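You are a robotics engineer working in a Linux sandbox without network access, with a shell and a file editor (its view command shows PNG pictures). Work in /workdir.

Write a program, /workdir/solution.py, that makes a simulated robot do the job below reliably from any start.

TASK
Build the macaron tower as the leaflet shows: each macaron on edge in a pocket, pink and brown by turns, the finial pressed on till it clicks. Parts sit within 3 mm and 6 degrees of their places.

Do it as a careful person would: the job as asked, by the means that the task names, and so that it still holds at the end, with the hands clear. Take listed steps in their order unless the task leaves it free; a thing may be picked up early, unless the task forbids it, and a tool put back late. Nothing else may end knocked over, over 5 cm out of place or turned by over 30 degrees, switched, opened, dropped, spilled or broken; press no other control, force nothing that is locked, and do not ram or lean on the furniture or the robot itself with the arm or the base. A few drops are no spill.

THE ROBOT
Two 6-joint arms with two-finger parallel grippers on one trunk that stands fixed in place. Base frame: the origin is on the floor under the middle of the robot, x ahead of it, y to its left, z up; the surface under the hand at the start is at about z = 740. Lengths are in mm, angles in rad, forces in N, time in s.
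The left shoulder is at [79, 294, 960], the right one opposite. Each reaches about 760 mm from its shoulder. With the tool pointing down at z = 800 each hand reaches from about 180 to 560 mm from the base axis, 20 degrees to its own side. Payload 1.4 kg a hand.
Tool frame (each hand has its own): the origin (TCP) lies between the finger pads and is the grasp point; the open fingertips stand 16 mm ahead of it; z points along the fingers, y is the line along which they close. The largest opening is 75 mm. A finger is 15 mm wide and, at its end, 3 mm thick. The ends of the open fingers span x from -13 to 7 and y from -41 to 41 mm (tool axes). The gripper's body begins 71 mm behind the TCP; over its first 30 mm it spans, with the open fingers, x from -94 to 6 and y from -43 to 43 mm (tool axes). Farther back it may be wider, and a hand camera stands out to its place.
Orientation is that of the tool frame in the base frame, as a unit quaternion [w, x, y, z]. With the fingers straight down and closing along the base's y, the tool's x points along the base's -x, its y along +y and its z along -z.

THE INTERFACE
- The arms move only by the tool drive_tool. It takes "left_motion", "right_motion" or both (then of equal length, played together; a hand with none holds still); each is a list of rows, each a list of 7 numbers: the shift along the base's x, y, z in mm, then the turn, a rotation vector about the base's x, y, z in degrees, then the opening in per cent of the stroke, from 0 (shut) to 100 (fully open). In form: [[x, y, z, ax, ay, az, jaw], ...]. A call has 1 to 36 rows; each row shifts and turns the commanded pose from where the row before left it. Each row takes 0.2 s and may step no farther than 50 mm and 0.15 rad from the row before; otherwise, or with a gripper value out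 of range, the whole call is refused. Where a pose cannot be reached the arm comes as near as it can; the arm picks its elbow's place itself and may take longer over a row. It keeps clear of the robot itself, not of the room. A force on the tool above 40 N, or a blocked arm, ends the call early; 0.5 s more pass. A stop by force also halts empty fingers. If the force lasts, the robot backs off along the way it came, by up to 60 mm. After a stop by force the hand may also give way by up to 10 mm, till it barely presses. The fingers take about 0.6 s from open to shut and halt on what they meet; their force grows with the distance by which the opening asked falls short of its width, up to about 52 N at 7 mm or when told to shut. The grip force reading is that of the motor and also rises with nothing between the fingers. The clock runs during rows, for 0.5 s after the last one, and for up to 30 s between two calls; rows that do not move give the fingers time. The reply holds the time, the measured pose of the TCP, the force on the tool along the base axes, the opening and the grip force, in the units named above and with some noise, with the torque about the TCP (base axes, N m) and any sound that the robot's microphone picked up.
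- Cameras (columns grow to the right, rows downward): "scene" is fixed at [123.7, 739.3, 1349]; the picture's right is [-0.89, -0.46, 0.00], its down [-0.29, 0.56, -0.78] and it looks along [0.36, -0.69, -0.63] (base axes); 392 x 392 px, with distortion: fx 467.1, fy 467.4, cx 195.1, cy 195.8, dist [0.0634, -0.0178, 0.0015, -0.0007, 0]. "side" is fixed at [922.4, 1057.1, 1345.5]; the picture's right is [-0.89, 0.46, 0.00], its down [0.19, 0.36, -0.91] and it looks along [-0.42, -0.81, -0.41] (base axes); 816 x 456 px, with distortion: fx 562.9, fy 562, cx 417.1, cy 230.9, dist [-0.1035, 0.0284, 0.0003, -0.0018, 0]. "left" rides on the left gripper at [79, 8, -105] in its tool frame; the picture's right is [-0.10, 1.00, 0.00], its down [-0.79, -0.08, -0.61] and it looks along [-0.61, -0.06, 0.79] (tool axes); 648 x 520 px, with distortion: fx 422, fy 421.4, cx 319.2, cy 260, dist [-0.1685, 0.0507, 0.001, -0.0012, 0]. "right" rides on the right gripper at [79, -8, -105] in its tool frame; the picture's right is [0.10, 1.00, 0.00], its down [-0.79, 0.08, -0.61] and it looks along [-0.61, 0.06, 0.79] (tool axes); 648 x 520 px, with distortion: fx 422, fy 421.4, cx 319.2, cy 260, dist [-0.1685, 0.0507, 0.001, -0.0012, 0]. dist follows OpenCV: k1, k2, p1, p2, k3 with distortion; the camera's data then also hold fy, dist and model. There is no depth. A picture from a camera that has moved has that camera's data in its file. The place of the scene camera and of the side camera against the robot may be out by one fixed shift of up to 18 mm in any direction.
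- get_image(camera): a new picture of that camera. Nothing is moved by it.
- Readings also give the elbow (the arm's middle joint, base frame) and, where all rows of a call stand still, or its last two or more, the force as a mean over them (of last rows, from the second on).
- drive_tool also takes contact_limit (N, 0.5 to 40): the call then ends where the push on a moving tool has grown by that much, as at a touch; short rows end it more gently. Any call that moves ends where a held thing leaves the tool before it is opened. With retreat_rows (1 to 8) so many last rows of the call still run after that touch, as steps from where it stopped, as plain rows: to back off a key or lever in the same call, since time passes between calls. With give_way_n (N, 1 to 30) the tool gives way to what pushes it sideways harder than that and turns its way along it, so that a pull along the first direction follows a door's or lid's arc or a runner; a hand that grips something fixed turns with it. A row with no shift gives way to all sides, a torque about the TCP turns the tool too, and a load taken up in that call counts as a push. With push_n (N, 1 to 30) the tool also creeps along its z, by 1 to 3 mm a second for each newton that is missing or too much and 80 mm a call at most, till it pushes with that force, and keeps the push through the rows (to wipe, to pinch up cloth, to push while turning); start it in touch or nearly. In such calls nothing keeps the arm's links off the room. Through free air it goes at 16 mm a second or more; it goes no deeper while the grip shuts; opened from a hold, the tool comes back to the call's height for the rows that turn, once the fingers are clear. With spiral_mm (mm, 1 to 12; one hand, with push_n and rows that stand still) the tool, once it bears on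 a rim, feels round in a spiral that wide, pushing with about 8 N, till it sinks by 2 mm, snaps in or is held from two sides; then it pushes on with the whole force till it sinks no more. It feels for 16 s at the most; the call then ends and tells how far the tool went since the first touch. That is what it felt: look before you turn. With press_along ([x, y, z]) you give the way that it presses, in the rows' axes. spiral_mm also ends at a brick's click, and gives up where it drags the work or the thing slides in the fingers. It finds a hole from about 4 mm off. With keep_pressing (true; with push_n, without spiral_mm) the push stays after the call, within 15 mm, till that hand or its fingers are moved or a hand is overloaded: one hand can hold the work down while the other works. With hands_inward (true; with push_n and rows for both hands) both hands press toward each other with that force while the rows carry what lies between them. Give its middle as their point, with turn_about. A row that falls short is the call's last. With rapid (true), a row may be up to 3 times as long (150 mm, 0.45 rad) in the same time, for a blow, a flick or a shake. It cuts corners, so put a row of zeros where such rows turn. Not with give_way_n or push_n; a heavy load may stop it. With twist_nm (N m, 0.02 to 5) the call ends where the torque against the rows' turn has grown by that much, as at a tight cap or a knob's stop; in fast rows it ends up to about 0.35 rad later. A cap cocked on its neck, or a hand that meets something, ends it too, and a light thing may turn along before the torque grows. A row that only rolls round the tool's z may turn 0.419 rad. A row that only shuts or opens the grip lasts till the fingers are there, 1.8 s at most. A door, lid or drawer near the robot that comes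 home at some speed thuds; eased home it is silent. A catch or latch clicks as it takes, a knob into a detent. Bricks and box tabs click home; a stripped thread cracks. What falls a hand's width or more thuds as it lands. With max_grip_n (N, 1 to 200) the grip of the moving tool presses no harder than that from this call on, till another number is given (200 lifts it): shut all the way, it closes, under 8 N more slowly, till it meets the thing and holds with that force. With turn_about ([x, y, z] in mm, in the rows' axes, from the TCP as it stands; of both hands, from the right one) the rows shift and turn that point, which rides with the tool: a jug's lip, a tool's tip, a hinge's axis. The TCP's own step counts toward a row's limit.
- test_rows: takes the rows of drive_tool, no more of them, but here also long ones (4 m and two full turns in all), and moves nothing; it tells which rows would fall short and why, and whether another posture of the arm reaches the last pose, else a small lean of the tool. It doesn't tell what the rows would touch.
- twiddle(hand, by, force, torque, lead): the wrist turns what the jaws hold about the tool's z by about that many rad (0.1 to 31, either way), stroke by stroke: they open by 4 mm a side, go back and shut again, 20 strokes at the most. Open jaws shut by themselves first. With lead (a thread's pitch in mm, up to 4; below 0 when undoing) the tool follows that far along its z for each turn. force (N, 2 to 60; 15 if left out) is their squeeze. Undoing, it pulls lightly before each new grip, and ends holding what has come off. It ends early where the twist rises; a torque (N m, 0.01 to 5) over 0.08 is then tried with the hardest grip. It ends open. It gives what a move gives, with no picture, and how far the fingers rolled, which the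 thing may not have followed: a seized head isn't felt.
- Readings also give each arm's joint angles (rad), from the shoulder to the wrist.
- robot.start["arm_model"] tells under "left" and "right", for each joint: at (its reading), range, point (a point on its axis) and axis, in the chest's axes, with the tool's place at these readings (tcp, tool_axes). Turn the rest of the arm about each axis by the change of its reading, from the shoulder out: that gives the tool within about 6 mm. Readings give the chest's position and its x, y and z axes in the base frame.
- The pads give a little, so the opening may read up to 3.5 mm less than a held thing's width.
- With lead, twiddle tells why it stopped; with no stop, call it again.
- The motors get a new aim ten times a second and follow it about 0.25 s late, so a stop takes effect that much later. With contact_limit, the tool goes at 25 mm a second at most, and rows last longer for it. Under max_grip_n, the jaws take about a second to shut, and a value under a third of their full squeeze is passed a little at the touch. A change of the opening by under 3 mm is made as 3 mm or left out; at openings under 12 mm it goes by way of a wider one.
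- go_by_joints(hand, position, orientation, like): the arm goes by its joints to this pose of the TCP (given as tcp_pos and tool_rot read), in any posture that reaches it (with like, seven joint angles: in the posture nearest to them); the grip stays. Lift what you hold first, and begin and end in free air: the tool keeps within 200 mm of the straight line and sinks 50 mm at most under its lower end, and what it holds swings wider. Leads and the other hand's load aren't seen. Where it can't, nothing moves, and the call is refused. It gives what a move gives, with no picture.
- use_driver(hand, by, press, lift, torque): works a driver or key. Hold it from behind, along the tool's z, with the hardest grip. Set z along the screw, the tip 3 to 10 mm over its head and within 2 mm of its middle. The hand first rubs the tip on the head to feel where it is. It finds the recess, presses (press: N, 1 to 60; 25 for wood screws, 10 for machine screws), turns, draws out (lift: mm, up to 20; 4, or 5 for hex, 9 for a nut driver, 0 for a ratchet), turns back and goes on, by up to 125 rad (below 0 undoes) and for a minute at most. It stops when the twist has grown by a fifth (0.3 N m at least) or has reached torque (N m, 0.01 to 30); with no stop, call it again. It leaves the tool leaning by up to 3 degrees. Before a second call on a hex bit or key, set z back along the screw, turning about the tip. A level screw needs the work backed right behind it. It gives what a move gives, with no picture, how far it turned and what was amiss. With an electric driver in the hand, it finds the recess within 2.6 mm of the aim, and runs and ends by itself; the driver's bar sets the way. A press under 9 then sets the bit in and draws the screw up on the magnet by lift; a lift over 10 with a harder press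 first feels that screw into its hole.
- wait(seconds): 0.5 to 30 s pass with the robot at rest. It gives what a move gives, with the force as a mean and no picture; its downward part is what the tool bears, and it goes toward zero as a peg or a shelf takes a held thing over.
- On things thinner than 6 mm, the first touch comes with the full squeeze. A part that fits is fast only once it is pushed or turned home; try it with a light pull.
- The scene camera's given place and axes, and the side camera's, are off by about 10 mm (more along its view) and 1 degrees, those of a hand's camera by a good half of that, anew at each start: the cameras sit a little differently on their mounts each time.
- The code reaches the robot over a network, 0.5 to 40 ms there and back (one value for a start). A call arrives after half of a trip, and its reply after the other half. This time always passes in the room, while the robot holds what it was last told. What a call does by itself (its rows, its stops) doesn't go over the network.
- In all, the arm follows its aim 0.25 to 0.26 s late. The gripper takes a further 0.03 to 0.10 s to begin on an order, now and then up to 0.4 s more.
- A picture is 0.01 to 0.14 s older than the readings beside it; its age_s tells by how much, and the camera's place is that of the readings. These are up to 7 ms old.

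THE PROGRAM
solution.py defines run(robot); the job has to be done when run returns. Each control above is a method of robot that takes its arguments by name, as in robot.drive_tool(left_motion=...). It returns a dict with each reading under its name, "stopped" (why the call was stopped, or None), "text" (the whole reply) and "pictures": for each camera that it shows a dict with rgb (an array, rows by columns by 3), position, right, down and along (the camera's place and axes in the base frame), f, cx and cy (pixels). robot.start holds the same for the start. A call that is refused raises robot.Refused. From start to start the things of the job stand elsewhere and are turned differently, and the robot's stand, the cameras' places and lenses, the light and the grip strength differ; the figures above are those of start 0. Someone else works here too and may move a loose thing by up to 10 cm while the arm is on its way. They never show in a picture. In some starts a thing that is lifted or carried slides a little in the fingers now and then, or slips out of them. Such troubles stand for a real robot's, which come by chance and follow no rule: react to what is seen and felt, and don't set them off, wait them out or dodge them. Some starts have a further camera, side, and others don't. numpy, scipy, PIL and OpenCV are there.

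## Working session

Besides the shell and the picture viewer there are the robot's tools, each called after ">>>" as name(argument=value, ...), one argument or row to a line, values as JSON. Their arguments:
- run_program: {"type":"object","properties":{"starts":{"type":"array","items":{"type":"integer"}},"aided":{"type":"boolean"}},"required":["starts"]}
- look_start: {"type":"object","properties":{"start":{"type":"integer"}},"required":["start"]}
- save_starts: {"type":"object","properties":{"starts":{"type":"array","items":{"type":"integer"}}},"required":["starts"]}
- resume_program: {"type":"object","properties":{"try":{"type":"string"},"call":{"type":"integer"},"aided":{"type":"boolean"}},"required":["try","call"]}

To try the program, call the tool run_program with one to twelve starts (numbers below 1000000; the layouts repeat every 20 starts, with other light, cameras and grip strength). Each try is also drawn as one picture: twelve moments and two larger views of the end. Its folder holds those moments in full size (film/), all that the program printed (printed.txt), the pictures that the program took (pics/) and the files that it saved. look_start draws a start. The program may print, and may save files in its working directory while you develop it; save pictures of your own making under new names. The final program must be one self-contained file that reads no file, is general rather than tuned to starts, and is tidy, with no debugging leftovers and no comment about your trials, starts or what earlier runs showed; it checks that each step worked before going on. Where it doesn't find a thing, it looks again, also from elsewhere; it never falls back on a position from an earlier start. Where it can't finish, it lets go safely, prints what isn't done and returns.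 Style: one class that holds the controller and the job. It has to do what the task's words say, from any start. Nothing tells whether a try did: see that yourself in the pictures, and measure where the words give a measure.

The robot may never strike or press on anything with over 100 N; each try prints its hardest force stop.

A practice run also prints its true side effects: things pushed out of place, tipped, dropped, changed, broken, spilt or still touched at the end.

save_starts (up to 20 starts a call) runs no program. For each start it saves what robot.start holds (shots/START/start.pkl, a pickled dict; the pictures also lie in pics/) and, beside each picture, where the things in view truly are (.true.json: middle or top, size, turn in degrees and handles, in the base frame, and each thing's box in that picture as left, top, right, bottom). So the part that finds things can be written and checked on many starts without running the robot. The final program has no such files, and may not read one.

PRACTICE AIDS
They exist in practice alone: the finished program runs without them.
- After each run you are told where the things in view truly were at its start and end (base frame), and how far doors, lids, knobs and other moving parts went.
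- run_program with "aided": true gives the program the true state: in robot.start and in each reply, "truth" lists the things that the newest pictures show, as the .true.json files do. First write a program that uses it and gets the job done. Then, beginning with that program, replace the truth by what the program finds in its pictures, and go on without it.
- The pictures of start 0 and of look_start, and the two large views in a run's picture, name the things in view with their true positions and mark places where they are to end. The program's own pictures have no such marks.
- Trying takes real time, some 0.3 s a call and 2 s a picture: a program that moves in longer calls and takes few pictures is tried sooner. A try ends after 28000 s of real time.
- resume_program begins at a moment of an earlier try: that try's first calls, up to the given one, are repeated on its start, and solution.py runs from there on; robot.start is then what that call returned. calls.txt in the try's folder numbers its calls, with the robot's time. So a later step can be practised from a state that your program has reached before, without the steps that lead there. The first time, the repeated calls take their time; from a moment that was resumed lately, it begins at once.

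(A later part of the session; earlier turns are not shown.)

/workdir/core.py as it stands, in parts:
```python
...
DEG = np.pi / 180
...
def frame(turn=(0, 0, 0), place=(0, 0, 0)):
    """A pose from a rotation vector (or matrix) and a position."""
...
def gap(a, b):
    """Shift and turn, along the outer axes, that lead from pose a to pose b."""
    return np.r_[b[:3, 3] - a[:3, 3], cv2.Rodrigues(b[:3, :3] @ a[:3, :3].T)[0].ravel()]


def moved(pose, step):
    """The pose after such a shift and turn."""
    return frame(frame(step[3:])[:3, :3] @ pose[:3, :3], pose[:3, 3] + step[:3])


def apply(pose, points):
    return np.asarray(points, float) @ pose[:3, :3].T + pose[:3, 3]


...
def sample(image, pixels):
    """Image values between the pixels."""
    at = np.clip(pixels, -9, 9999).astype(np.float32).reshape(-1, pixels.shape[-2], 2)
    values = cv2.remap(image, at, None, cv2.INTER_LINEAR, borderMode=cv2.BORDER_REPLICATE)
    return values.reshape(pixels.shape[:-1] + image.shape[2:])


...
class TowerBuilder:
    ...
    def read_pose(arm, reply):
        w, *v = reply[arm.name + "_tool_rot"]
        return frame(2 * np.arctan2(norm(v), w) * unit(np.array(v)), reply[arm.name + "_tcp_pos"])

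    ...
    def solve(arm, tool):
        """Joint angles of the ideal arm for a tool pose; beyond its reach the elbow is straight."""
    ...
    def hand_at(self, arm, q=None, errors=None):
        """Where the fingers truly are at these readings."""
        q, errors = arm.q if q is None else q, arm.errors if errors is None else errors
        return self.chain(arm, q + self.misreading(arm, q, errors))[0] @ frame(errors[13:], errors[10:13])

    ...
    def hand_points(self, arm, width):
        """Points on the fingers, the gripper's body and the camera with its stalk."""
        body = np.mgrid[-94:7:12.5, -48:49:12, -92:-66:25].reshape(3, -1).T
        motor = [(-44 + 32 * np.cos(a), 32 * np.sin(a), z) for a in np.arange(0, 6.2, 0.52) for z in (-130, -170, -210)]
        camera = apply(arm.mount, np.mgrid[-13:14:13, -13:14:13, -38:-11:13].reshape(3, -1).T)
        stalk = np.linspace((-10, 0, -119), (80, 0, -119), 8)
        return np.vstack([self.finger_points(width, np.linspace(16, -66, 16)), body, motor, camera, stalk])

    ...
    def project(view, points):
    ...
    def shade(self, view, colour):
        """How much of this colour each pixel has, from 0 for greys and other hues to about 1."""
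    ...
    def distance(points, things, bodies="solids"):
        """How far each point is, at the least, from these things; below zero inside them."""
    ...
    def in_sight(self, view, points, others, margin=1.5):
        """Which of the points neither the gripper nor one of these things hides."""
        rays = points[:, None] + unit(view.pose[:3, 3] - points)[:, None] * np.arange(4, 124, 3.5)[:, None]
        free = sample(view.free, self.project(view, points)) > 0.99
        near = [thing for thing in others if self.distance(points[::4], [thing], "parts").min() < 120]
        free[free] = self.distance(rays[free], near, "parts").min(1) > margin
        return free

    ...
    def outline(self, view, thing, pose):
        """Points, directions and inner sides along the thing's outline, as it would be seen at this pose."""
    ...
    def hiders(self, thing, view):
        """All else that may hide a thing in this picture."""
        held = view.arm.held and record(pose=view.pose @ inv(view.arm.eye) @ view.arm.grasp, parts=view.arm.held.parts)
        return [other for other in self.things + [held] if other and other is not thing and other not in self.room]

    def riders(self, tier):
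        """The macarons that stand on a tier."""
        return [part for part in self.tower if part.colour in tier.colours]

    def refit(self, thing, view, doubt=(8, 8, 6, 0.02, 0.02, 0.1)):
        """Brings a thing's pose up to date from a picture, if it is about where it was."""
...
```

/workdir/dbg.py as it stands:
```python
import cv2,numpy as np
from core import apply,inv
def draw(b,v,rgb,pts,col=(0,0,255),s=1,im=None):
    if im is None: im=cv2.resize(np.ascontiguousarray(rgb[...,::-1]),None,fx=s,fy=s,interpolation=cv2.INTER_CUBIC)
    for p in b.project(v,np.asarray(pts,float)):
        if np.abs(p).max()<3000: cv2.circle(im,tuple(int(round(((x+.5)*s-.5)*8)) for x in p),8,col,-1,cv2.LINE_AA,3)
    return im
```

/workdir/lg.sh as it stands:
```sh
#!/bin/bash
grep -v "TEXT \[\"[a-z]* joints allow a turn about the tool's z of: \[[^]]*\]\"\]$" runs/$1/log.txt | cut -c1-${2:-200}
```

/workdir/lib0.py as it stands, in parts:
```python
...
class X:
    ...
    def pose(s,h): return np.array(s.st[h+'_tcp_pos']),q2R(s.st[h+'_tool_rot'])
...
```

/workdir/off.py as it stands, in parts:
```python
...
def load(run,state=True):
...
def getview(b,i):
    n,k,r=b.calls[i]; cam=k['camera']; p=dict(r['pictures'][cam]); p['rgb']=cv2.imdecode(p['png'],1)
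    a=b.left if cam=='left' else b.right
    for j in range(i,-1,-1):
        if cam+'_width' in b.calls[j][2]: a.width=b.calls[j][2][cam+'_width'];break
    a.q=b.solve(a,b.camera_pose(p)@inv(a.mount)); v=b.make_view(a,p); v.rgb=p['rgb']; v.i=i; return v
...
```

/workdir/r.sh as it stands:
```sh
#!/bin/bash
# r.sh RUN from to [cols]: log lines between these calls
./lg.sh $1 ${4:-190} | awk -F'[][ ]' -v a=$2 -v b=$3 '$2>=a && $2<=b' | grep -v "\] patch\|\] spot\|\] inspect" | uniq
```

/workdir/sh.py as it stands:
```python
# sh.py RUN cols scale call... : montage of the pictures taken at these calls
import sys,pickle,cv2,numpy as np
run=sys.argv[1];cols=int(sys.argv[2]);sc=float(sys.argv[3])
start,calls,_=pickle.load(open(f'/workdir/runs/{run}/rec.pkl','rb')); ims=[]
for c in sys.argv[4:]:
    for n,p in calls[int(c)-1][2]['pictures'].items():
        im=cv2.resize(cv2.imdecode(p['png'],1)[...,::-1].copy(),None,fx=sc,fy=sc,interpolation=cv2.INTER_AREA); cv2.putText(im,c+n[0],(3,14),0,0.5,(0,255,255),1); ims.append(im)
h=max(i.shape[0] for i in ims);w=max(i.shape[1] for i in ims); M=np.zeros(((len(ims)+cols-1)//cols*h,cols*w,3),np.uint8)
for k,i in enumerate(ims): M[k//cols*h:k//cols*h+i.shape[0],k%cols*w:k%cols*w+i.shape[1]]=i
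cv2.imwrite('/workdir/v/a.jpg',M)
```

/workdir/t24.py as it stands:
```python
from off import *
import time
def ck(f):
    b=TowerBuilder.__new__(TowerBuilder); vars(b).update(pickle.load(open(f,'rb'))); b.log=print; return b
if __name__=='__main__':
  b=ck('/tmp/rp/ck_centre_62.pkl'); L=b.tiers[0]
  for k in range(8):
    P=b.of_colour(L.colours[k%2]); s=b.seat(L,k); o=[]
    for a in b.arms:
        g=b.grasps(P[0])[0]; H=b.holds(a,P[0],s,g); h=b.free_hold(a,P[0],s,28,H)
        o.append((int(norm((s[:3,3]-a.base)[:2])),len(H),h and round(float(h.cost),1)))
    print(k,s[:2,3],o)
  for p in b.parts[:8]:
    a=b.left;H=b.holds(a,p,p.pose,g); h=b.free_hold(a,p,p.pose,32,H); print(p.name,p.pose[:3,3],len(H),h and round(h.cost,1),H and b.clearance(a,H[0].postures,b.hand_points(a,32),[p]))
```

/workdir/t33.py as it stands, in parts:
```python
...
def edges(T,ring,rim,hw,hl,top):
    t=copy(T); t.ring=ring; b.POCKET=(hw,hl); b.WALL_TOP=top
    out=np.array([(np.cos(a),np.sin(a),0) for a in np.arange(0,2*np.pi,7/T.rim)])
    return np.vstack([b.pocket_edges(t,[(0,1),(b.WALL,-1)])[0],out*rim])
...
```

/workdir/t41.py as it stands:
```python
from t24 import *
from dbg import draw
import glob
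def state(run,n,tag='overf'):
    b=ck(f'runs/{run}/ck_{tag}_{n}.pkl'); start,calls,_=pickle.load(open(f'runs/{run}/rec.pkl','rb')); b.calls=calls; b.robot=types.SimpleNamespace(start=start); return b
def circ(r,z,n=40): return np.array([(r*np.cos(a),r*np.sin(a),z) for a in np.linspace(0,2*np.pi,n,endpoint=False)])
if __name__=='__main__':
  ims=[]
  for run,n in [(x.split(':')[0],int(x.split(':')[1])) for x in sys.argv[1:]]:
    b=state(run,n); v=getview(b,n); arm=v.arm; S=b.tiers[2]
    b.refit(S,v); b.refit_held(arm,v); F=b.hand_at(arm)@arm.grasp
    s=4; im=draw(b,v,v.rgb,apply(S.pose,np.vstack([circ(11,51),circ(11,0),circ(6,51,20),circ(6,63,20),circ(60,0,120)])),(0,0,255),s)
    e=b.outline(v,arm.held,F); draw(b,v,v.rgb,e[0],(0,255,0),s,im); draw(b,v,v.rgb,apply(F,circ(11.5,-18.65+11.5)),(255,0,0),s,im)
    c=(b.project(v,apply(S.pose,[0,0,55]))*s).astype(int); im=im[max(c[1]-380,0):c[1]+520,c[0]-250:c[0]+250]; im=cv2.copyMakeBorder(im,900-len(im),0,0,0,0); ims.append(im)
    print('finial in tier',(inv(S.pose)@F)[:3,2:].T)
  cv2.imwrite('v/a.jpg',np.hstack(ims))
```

View /workdir/v/a.jpg

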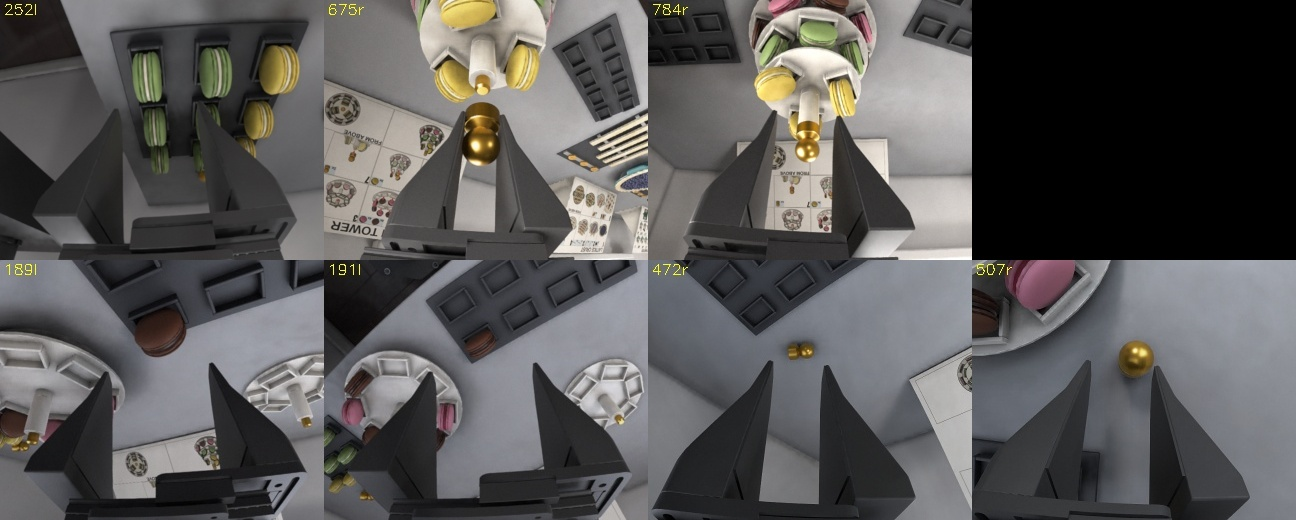

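```bash
cd /workdir && cat > t46.py <<'E'
from t41 import *
ims=[]
for run,tag,n,i in [('024_start0','overf',649,649),('024_start0','crown',781,783),('024_start9','crown',527,529)]:
    b=state(run,n,tag); v=getview(b,i); S=b.tiers[2]; b.refit(S,v)
    s=2; im=draw(b,v,v.rgb,apply(S.pose,S.edges[0]),(0,0,255),s)
    sh=cv2.resize(cv2.cvtColor((b.shade(v,'yellow')*255).clip(0,255).astype(np.uint8),cv2.COLOR_GRAY2BGR),None,fx=s,fy=s)
    for r in b.riders(S):
        e=b.outline(v,r,r.pose); e=e[:,b.in_sight(v,e[0],b.hiders(r,v))]; draw(b,v,v.rgb,e[0][::3],(0,255,0),s,im); draw(b,v,v.rgb,e[0][::3],(0,255,0),s,sh)
        px=b.project(v,r.pose[:3,3][None]); t=sample(v.tint,px)[0]; print(np.degrees(np.arctan2(t[1],t[0])),v.rgb[int(px[0,1]),int(px[0,0])])
    ims.append(np.vstack([im[:480,400:920],sh[:480,400:920]]))
cv2.imwrite('v/a.jpg',np.hstack(ims))
E
ls runs/024_start9/ck_crown*; python3 t46.py
```

```text
runs/024_start9/ck_crown_528.pkl
refit small tier 55 0.7991641 [ 0.43 -0.45 -0.35  0.52  0.2  -1.12]
78.018555 [201 172  81]
78.32481 [206 180 104]
89.59212 [199 187 153]
refit small tier 46 0.6208035 [ 1.21  0.38  1.21  0.36  0.22 -1.66]
91.22732 [255 255 159]
79.23305 [234 204 101]
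69.42721 [134  89  15]Traceback (most recent call last):
  File "/workdir/t46.py", line 4, in <module>
    b=state(run,n,tag); v=getview(b,i); S=b.tiers[2]; b.refit(S,v)
  File "/workdir/t41.py", line 5, in state
    b=ck(f'runs/{run}/ck_{tag}_{n}.pkl'); start,calls,_=pickle.load(open(f'runs/{run}/rec.pkl','rb')); b.calls=calls; b.robot=types.SimpleNamespace(start=start); return b
  File "/workdir/t24.py", line 4, in ck
    b=TowerBuilder.__new__(TowerBuilder); vars(b).update(pickle.load(open(f,'rb'))); b.log=print; return b
                                                                     ~~~~^^^^^^^^
FileNotFoundError: [Errno 2] No such file or directory: 'runs/024_start9/ck_crown_527.pkl'
```

View /workdir/v/a.jpg

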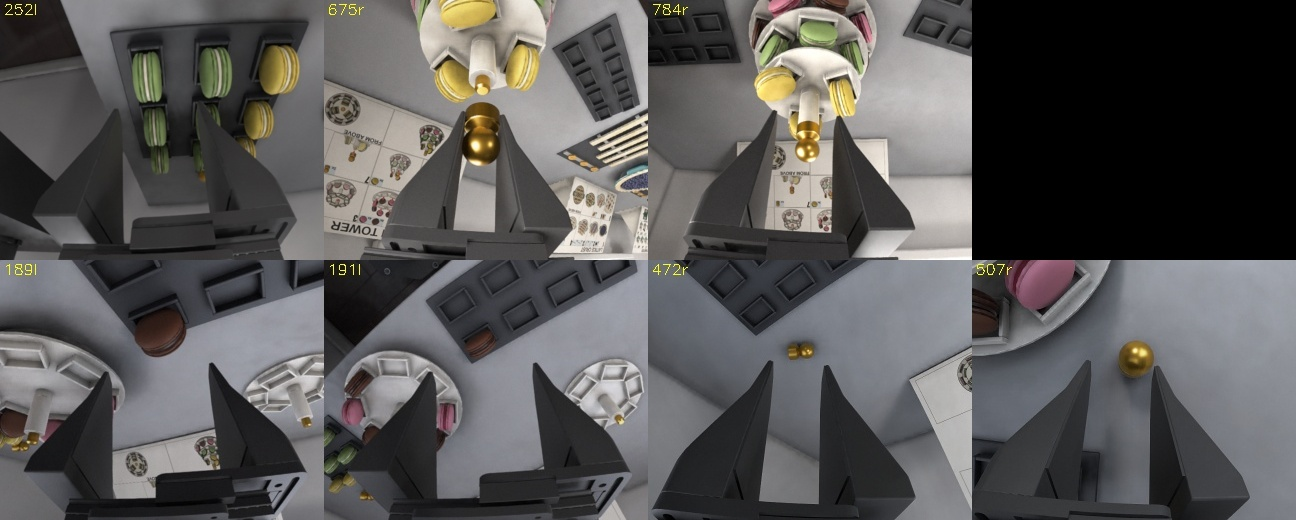

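```bash
cd /workdir && sed -i "s/'crown',527,529/'crown',528,529/" t46.py && python3 t46.py
```

```text
refit small tier 55 0.7991641 [ 0.43 -0.45 -0.35  0.52  0.2  -1.12]
78.018555 [201 172  81]
78.32481 [206 180 104]
89.59212 [199 187 153]
refit small tier 46 0.6208035 [ 1.21  0.38  1.21  0.36  0.22 -1.66]
91.22732 [255 255 159]
79.23305 [234 204 101]
69.42721 [134  89  15]
refit small tier 52 0.6868977 [ 1.45  0.45 -0.28  0.33  0.33  1.43]
87.388916 [255 247 137]
80.74815 [255 238 130]
92.21915 [255 255 203]
```

View /workdir/v/a.jpg

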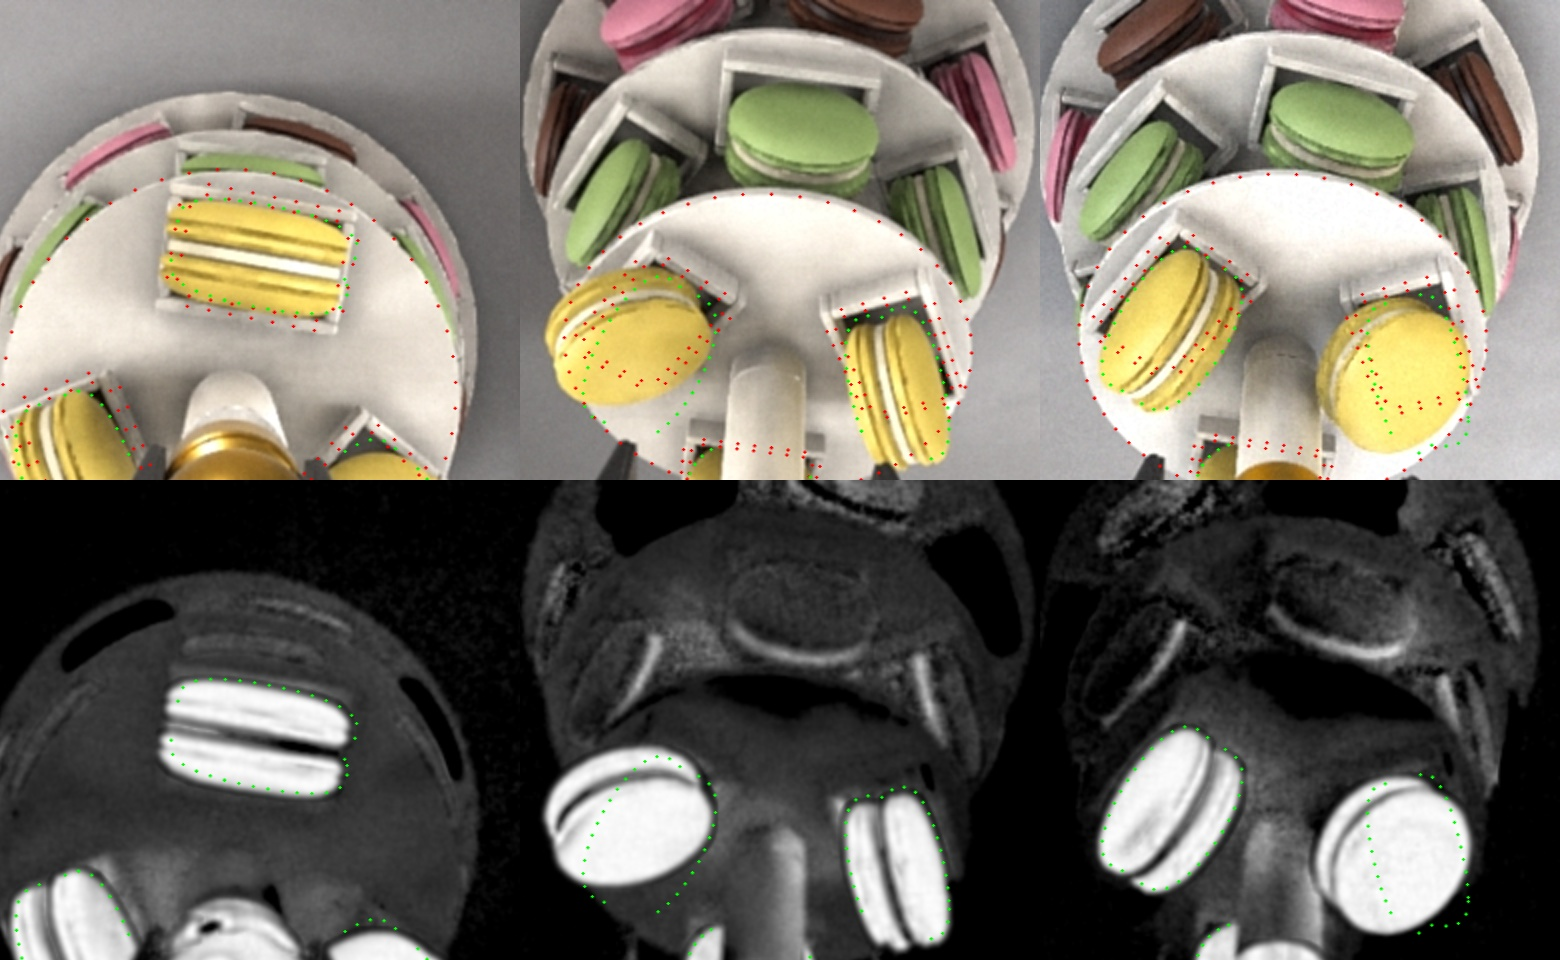

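```bash
cd /workdir; ./r.sh 024_start9 425 534 | cut -c1-170 | grep -v "took\|held"; grep inspect runs/024_start9/log.txt | tail -9; python3 - <<'E'
import pickle
s,c,_=pickle.load(open('runs/024_start9/rec.pkl','rb')); print([i+1 for i,x in enumerate(c) if x[0]=='get_image' and i>420])
E
```

```text
[425 p96 700s] refit small tier 54 0.97 [-0.57  1.06  1.34  0.01 -0.13  0.14]
[432 p97 706s] refit small tier 57 0.97 [-0.66 -0.44 -0.98 -0.07  0.43 -0.25]
[432 p97 706s] refit yellow macaron 98 1.00 [-0.82  0.23 -1.7   0.76 -1.64  0.1 ]
[432 p97 706s] RESULT [-0.27  0.    0.43] [-0.04  0.12]
[432 p97 706s] WAY right yellow macaron [ 467.49 -315.17  766.64] 0.38 22.00 [ 0.15  0.75  1.66  0.72  1.71 -1.49] [ 0.78  0.54  1.4   1.17  1.58 -1.78] False False
[434 p98 713s] refit yellow macaron 96 0.99 [-0.56 -1.37  0.22  0.   -0.81 -0.13]
[441 p99 724s] refit small tier 60 0.76 [-0.22 -0.52 -1.27  1.36  0.03  0.99]
[445 p100 728s] refit small tier 56 0.75 [ 1.01 -1.05 -0.13 -0.23 -0.23 -0.15]
[452 p101 734s] refit small tier 60 0.76 [ 0.52 -0.06  1.85  0.09  0.53  0.2 ]
[452 p101 734s] refit yellow macaron 92 0.96 [-1.12  1.43  1.56  0.16  0.87 -1.55]
[452 p101 734s] RESULT [ 1.81 -1.88  0.02] [0.47 1.1 ]
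[455 p102 742s] refit small tier 56 0.70 [ 3.26 -0.97  0.05 -1.08 -0.21  1.28]
[455 p102 742s] RESULT [ 0.53 -3.    0.42] [ 0.17 -3.33]
[457 p103 744s] refit small tier 56 0.67 [-0.32 -0.3  -0.78 -0.    0.02 -0.72]
[459 p104 746s] refit small tier 59 0.69 [ 0.37  0.03  0.64  0.02 -0.24  0.5 ]
[459 p104 746s] RESULT [ 1.04  0.51 -0.77] [3.35 1.11]
[459 p104 746s] DONE small [416.99 -13.88 771.25]
[459 p104 746s] WAY right finial [ 581.28 -307.34  755.86] 12.39 23.00 [ 0.05  0.76  1.89 -0.34  1.72  0.16] [-0.09  1.27  0.96  1.    0.79  1.43] False False
[461 p105 757s] refit finial 76 0.97 [-2.65 -3.02 -2.89  0.06  0.25 -0.27]
[476 p107 780s] refit finial 54 1.00 [-1.2   0.6   0.2  -1.41  0.57  0.14]
[477 p107 782s] WAY right finial [ 550.2  -197.93  762.08] 2.99 23.00 [0.1  1.08 1.09 0.94 1.44 1.73] [ 0.82  0.62  1.13  1.29  1.69 -1.91] False False
[479 p108 787s] refit finial 67 0.91 [ 0.86  4.03  2.62  0.72 -0.22  1.44]
[488 p109 809s] refit small tier 78 0.84 [-3.61  2.28  0.61  0.23 -0.22  0.33]
[491 p110 811s] refit small tier 72 0.86 [-0.52  0.6  -0.66  0.22 -0.18 -0.31]
[495 p110 816s] pressed 7 [ 3.17 -0.94 15.86 -0.24 -1.38  0.39] [3.4, 4.9, 9.6] 22.80
[496 p110 833s] TEXT ['the right tool went since the first touch: [6.0, -3.0, 0.0]']
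[496 p110 833s] pressed 10 [ 9.13 -4.61 14.82 -1.04 -3.91 -0.54] [2.4, 3.7, 12.6] 22.80
[497 p110 834s] pressed 1 [ 1.74 -1.74 15.55  0.07 -1.7  -0.52] [-6.2, -6.4, 1.1] 22.80
[497 p110 834s] TROUBLE the finial doesn't go onto the peg
[506 p110 856s] WAY right finial [ 550.54 -194.09  762.67] 2.95 23.00 [ 0.35  1.05  1.12  0.9   1.67 -1.7 ] [0.56 0.6  1.18 1.27 1.43 1.97] False False
[509 p111 868s] refit finial 68 0.92 [-0.88  2.47  2.03 -2.16 -0.73  1.19]
[517 p112 884s] refit small tier 67 0.74 [ 0.53 -1.06 -0.13 -0.46 -0.43 -0.67]
[520 p113 887s] refit small tier 60 0.71 [-0.26  0.22  0.27 -0.28  0.19 -0.11]
[524 p113 891s] pressed 7 [ 0.52  4.3   5.13  1.45 -0.41 -0.04] [5.3, 1.0, 10.7] 23.10
[525 p113 893s] TEXT ['heard: snap']
[525 p113 893s] pressed 30 [-2.24  4.6  -1.99  2.97 -0.06 -0.47] [0.0, -5.5, 25.1] 22.80
[526 p113 894s] pressed 1 [ 1.05  5.41  4.32  1.77 -0.22 -0.28] [-7.2, -6.0, -1.0] 22.80
[528 p113 898s] DONE crown [414.38 -12.39 771.33]
[530 p114 903s] refit small tier 52 0.69 [ 1.45  0.45 -0.28  0.33  0.33  1.43]
[530 p114 903s] RESULT [ 0.53 -1.56  0.36] [-0.65 -1.41]
[532 p115 905s] refit small tier 52 0.68 [ 0.96 -1.28 -0.52 -0.06 -0.03 -0.17]
[534 p116 907s] refit small tier 51 0.65 [ 0.25 -0.9   0.89  0.09 -0.19 -0.54]
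[534 p116 907s] DONE last [416.83 -13.42 771.43]
[459 p104 746s] inspect yellow macaron 53 0.96 None
[459 p104 746s] inspect yellow macaron 39 0.41 0.99
[530 p114 903s] inspect yellow macaron 40 0.43 0.99
[530 p114 903s] inspect yellow macaron 98 0.99 0.94
[530 p114 903s] inspect yellow macaron 39 0.95 None
[532 p115 905s] inspect yellow macaron 39 0.42 1.00
[532 p115 905s] inspect yellow macaron 37 0.93 None
[534 p116 907s] inspect yellow macaron 40 0.44 1.00
[534 p116 907s] inspect yellow macaron 38 0.93 None
[425, 432, 434, 441, 445, 452, 455, 457, 459, 461, 468, 476, 479, 488, 491, 509, 517, 520, 530, 532, 534]
```

```bash
cd /workdir && python3 sh.py 024_start9 4 0.6 421 425 432 441 445 452 455 459; grep -n "WAY.*yellow" runs/024_start9/log.txt | cut -c1-190; python3 - <<'E'
import pickle,numpy as np
np.set_printoptions(precision=1,suppress=True,linewidth=200)
s,c,_=pickle.load(open('runs/024_start9/rec.pkl','rb'))
for i in range(429,441):
    n,k,r=c[i]; 
    if n=='drive_tool':
        m=np.array(k.get('right_motion',k.get('left_motion'))); print(i+1,list(k)[0][0],len(m),m[:,:6].sum(0),m[0,6].round(),r['right_tcp_pos'],r['right_wrist_force'],r['right_width']); 
        if i in(432,): print(m[:,:6].cumsum(0))
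E
```

```text
220:[392 p89 656s] WAY right yellow macaron [ 455.77 -182.93  766.43] 2.44 22.00 [ 0.41  0.78  1.56  0.76  1.58 -1.23] [ 0.6   0.75  1.06  1.06  1.27 -0.86] False False
230:[412 p93 681s] WAY right yellow macaron [ 461.16 -249.41  767.32] 1.11 22.00 [ 0.26  0.73  1.65  0.72  1.58 -1.39] [0.78 0.71 1.11 1.04 1.64 0.31] False False
240:[432 p97 706s] WAY right yellow macaron [ 467.49 -315.17  766.64] 0.38 22.00 [ 0.15  0.75  1.66  0.72  1.71 -1.49] [ 0.78  0.54  1.4   1.17  1.58 -1.78] False False
430 r 1 [0. 0. 0. 0. 0. 0.] 39.0 [393.1, 33.9, 922.0] [0.5, 0.3, -0.6] 29.1
431 r 6 [-0.3 -0.3 39.6 -0.   0.  -0. ] 39.0 [393.8, 36.0, 963.7] [-5.1, -5.8, -3.5] 29.1
433 r 21 [  81.1 -341.1 -141.8  -29.1   14.4   63.8] 69.0 [473.9, -304.1, 822.4] [-0.3, -0.4, 3.6] 52.2
[[   1.8   -7.6   -0.5   -0.7   -0.1    1. ]
 [   5.1  -22.9   -1.5   -2.2   -0.3    3.1]
 [   8.8  -46.1   -3.2   -4.3   -0.4    6.3]
 [  11.3  -69.3   -5.1   -6.4   -0.5    9.5]
 [  12.5  -92.4   -7.3   -8.4   -0.4   12.7]
 [  14.1 -115.   -11.   -10.5   -0.1   16.1]
 [  22.1 -136.1  -20.3  -12.8    0.3   20. ]
 [  29.1 -157.2  -29.4  -15.     1.    24. ]
 [  35.  -178.2  -38.3  -17.1    1.8   28. ]
 [  39.7 -199.2  -47.2  -19.1    2.7   32. ]
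 [  43.3 -219.9  -55.9  -20.9    3.8   36.1]
 [  45.7 -240.3  -64.5  -22.6    5.    40.1]
 [  47.  -260.3  -73.1  -24.1    6.4   44.2]
 [  49.4 -279.   -82.7  -25.5    7.9   48.2]
 [  59.  -294.1  -96.9  -26.6    9.4   52.1]
 [  67.6 -309.6 -111.4  -27.6   11.    56. ]
 [  74.9 -325.3 -126.4  -28.5   12.7   59.9]
 [  79.2 -335.8 -136.7  -28.9   13.8   62.5]
 [  81.1 -341.1 -141.8  -29.1   14.4   63.8]
 [  81.1 -341.1 -141.8  -29.1   14.4   63.8]
 [  81.1 -341.1 -141.8  -29.1   14.4   63.8]]
435 r 4 [  0.2  -2.8 -14.6  -0.   -0.1   0.2] 45.0 [473.3, -307.6, 807.2] [1.2, 0.8, 1.8] 33.3
436 r 4 [  1.1   1.2 -13.3  -0.   -0.1   0.1] 45.0 [475.4, -306.8, 794.9] [-1.3, -0.2, 2.4] 33.3
437 r 4 [-0.5  0.5 -9.6 -0.  -0.1  0. ] 45.0 [475.5, -306.4, 784.4] [-2.4, 0.2, 2.7] 33.3
438 r 2 [-0.5  0.2 -4.7 -0.  -0.1  0. ] 45.0 [474.7, -306.1, 780.3] [-0.5, 0.0, 3.0] 33.3
439 r 2 [0. 0. 0. 0. 0. 0.] 0.0 [473.7, -306.3, 778.2] [0.3, -0.6, 0.3] 21.3
440 r 16 [-81.3 273.7 177.5   5.8   3.8  52.7] 0.0 [394.0, -33.2, 956.5] [-5.8, -5.5, -2.4] 21.3
```

View /workdir/v/a.jpg

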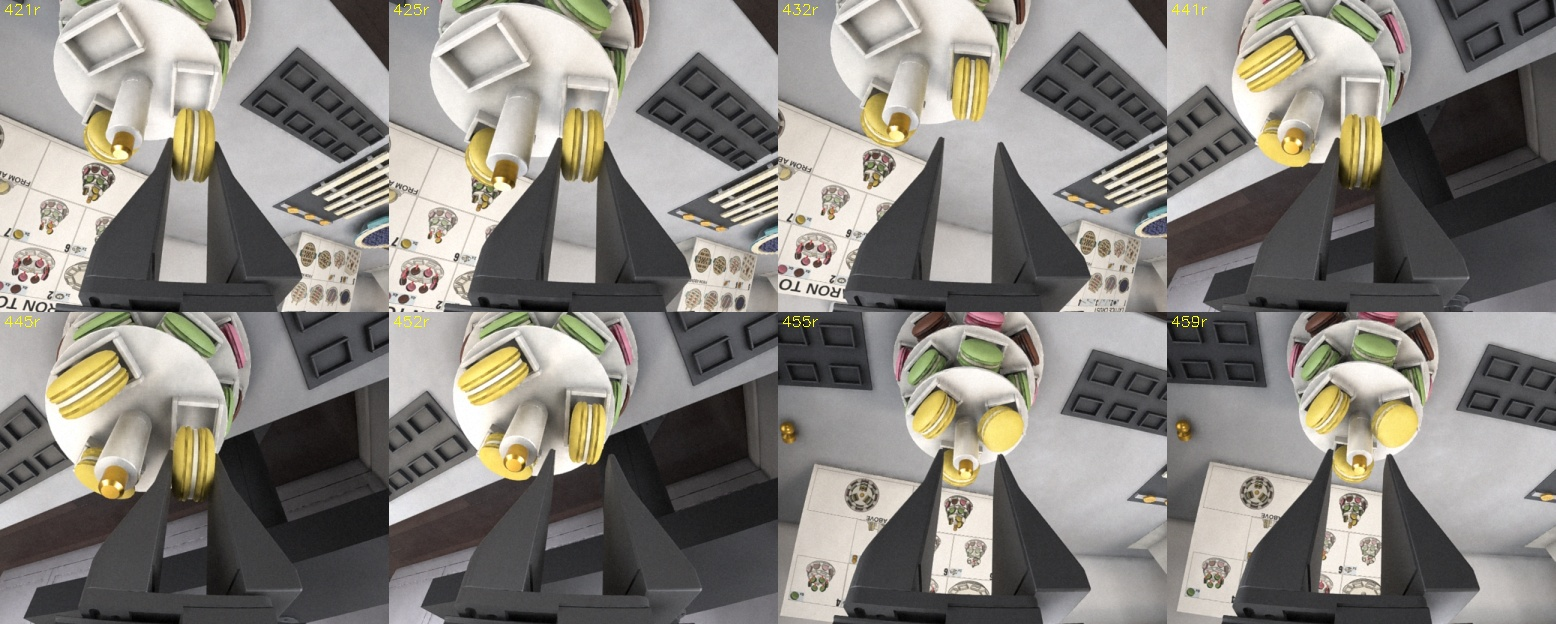

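```bash
cd /workdir && grep "^\[44[15] .*held" runs/024_start9/log.txt; cat > t47.py <<'E'
from t41 import *
def rows(b,i,arm):
    n,k,r=b.calls[i]; j=i-1
    while arm.name+'_tcp_pos' not in b.calls[j][2]: j-=1
    P=b.read_pose(arm,b.calls[j][2]); out=[P]
    for row in k[arm.name+'_motion']: P=moved(P,np.r_[row[:3],np.array(row[3:6])*DEG]); out.append(P)
    print('end err',gap(P,b.read_pose(arm,r))*[1,1,1,57,57,57])
    return [b.solve(arm,P) for P in out]
if __name__=='__main__':
  b=state('024_start9',459,'small'); a=b.right; Yl=[p for p in b.tower if p.colour=='yellow']; S=b.tiers[2]
  for y in Yl: print(y.pose[:3,3])
  for i,held,w in ((432,0,45),(439,1,21)):
    pts=b.hand_points(a,w); M=Yl[0]
    if held: pts=np.vstack([pts,apply(frame(np.pi/2*X,(-1,0,10)),M.solids[0].skin)])
    for q in rows(b,i,a):
        H=b.hand_at(a,q); c=apply(H,pts); print(H[:3,3],q,[int(b.distance(c,[t]).min()) for t in Yl+[S]])
E
python3 t47.py | awk 'NR<13 || NR>33'
```

```text
[441 p99 724s] held yellow macaron 45 1.00 [-1.09  0.42  0.65  0.49  0.57 -0.13] 21.30
[445 p100 728s] held yellow macaron 43 0.98 [ 0.17  0.02 -0.25 -0.23  0.17 -0.26] 21.30
[399.22  19.64 902.19]
[395.74 -47.07 901.71]
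[457.61 -15.2  901.36]
end err [-1.01  0.96  0.54  0.17 -0.6  -0.69]
[394.82  23.27 958.51] [0.79 0.71 0.93 1.2  1.65 0.31] [18, 32, 32, 10]
[396.42  15.66 958.13] [0.78 0.69 0.95 1.19 1.65 0.28] [18, 28, 30, 7]
[399.21   0.39 957.3 ] [0.76 0.66 1.   1.18 1.65 0.22] [18, 18, 27, -1]
[402.33 -22.63 955.86] [0.72 0.62 1.08 1.16 1.66 0.12] [19, 19, 26, 11]
[404.17 -45.68 954.18] [0.69 0.58 1.16 1.14 1.66 0.03] [25, 16, 40, 11]
[404.73 -68.64 952.24] [ 0.66  0.53  1.23  1.13  1.66 -0.06] [39, 10, 42, 20]
[405.66 -91.1  948.78] [ 0.62  0.5   1.3   1.11  1.66 -0.16] [52, 11, 46, 28]
[ 413.12 -112.03  939.63] [ 0.58  0.49  1.35  1.09  1.67 -0.28] [59, 20, 57, 30]
[ 427.41 -227.36  882.67] [ 0.38  0.43  1.7   0.98  1.66 -1.6 ] [114, 48, 89, 51]
[ 422.65 -199.97  897.44] [ 0.44  0.41  1.66  1.04  1.65 -1.63] [92, 42, 73, 54]
[ 415.1  -173.24  912.41] [ 0.51  0.4   1.62  1.1   1.63 -1.66] [63, 45, 67, 41]
[ 404.86 -147.5   927.55] [ 0.58  0.38  1.57  1.15  1.62 -1.69] [71, 39, 71, 45]
[ 397.03 -122.46  939.59] [ 0.64  0.39  1.52  1.21  1.61 -1.71] [68, 31, 68, 30]
[397.91 -96.56 944.17] [ 0.69  0.44  1.42  1.25  1.6  -1.73] [56, 15, 48, 23]
[396.52 -70.64 948.21] [ 0.73  0.49  1.33  1.29  1.59 -1.75] [42, -2, 36, 27]
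[394.32 -53.44 950.6 ] [ 0.77  0.52  1.27  1.31  1.58 -1.77] [28, -2, 30, 20]
[392.84 -44.89 951.7 ] [ 0.78  0.54  1.24  1.33  1.58 -1.78] [23, 0, 31, 14]
[392.84 -44.89 951.7 ] [ 0.78  0.54  1.24  1.33  1.58 -1.78] [23, 0, 31, 14]
[392.84 -44.89 951.7 ] [ 0.78  0.54  1.24  1.33  1.58 -1.78] [23, 0, 31, 14]
```

```bash
cd /workdir; ./r.sh 024_start1 280 305 | cut -c1-190 | head -14; ./r.sh 024_start15 462 530 | cut -c1-190 | head -32; python3 sh.py 024_start1 4 0.5 $(python3 -c "
import pickle
s,c,_=pickle.load(open('runs/024_start1/rec.pkl','rb')); print(*[i+1 for i,x in enumerate(c) if x[0]=='get_image' and 280<i<305][:4])"); cp v/a.jpg v/b.jpg;  python3 sh.py 024_start15 4 0.5 $(python3 -c "
import pickle
s,c,_=pickle.load(open('runs/024_start15/rec.pkl','rb')); print(*[i+1 for i,x in enumerate(c) if x[0]=='get_image' and 492<i<530][:4])");  python3 -c "
import cv2,numpy as np
cv2.imwrite('v/a.jpg',np.vstack([cv2.imread('v/b.jpg'),cv2.imread('v/a.jpg')]))"
```

```text
[281 p81 519s] refit large tier 237 0.99 [ 2.85  1.   -1.81  0.09  0.2   0.14]
[281 p81 519s] RESULT [ 0.02 -0.65 -0.76] [0.03 0.29]
[281 p81 519s] RESULT [ 0.93 -0.84  0.72] [0.51 0.34]
[281 p81 519s] RESULT [1.02 3.   0.28] [0.33 0.54]
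[281 p81 519s] RESULT [0.54 2.14 0.49] [-0.78 -0.41]
[281 p81 519s] RESULT [-0.37 -2.41  0.2 ] [-0.72  0.24]
[281 p81 519s] RESULT [-0.56 -1.87 -1.29] [-0.53 -0.01]
[283 p82 522s] refit large tier 233 0.99 [-2.3  -1.26  0.65 -0.22 -0.03 -0.29]
[283 p82 522s] RESULT [-0.73  2.03  1.81] [-2.18  1.43]
[283 p82 522s] RESULT [-0.65  0.64  1.89] [0.28 0.62]
[283 p82 522s] DONE large [413.48 -78.57 768.53]
[283 p82 522s] STACKED [220.5  218.58 -76.99] [-0.38 -0.07] -12.93
[283 p82 522s] WAY left medium tier [620.8  152.38 744.82] 7.54 22.00 [0.09 1.23 0.78 0.95 1.18 2.  ] [0.61 0.98 0.95 1.16 1.14 1.68] False False
[285 p83 527s] refit medium tier 111 0.99 [-0.87  2.37 -2.78  0.04  0.31 -0.01]
[463 p102 751s] took yellow macaron [ 0.16 -0.33 -1.24  0.08  0.04  0.31] 21.20 5.40
[465 p103 755s] refit small tier 79 0.98 [-1.2  -1.18  0.03  0.02  0.17  0.01]
[465 p103 755s] held yellow macaron 42 1.00 [-0.55  0.36  0.54 -0.07  0.6  -0.11] 21.20
[469 p104 758s] refit small tier 68 1.00 [ 0.24 -0.7  -0.49 -0.01 -0.05 -0.1 ]
[469 p104 758s] held yellow macaron 42 1.00 [ 0.25  0.06 -0.33 -0.23  0.1  -0.24] 21.20
[476 p105 765s] refit small tier 54 0.75 [-1.31 -2.62  4.88 -0.18 -0.55  1.45]
[476 p105 765s] refit yellow macaron 95 1.00 [-2.49  5.08 -2.82  0.01 -1.51 -1.54]
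[476 p105 765s] RESULT [-3.74 -3.21 -3.14] [-0.16  1.2 ]
[479 p106 772s] refit small tier 85 0.98 [ 2.16  3.06 -4.07  0.88 -0.03 -0.33]
[479 p106 772s] RESULT [-0.84 -1.37 -1.09] [ 0.45 -1.17]
[479 p106 772s] RESULT [ 0.35 -1.56 -1.19] [-0.86 -1.66]
[481 p107 774s] refit small tier 78 1.00 [-1.34  1.13 -0.11  0.15 -0.01  0.12]
[483 p108 776s] refit small tier 79 1.00 [-0.2   0.47 -0.28 -0.09 -0.2   0.32]
[483 p108 776s] DONE small [373.17  52.55 770.65]
[483 p108 776s] WAY right finial [ 543.15 -277.32  757.75] 1.78 23.00 [ 0.09  1.04  1.12  1.04  1.47 -1.73] [ 0.27  1.08  1.06  0.92  1.59 -0.01] False False
[485 p109 811s] refit finial 100 1.00 [ 0.63 -1.69 -0.59  0.72  0.15 -0.06]
[490 p109 818s] took finial [-0.21  0.34 -2.05  0.07 -0.21  0.27] 23.20 15.70
[492 p110 822s] held finial 46 1.00 [ 0.11 -0.12 -0.85  0.02  0.27 -1.09] 23.20
[500 p111 830s] refit finial 94 1.00 [ 1.5   1.    3.32  0.8  -0.12 -1.36]
[500 p111 830s] WAY right finial [ 510.96 -170.    757.32] 10.86 23.00 [ 0.27  0.67  2.11 -0.37  1.62  0.01] [-0.06  1.1   1.34  0.8   0.8   1.48] False False
[502 p112 840s] refit finial 78 0.99 [-5.4  -3.76 -1.98 -0.01 -0.12 -0.33]
[507 p112 847s] took finial [-0.47  0.45 -0.94  0.13  0.05 -0.04] 23.20 8.70
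[508 p112 849s] TEXT ['stopped in row 7 (right hand): the held thing left the tool; the commanded pose is now the measured one']
[508 p112 849s] TROUBLE the right arm was stopped: stopped in row 7 (right hand): the held thing left the tool; the commanded pose is now the measured one
[511 p113 854s] WAY right finial [ 514.42 -166.05  754.47] 2.54 23.00 [0.27 0.99 1.22 0.8  1.6  0.04] [ 0.52  1.11  0.99  0.96  1.59 -0.01] False False
[513 p114 883s] refit finial 95 1.00 [-0.77 -0.71  0.89 -0.26  1.34 -0.32]
[518 p114 890s] took finial [ 0.87 -0.22 -2.03 -0.07 -0.22 -0.15] 23.20 17.30
[520 p115 893s] held finial 39 1.00 [ 0.41  0.09 -0.61  0.02  0.67  0.65] 23.20
[528 p116 901s] refit finial 90 1.00 [ 2.32 -1.45  2.46  0.74 -0.39 -0.22]
[528 p116 901s] WAY left finial [480.88 -51.72 757.08] 12.67 23.00 [0.89 1.22 0.84 0.89 2.31 1.34] [-0.35  1.11  1.32  1.03  0.8   1.07] False False
```

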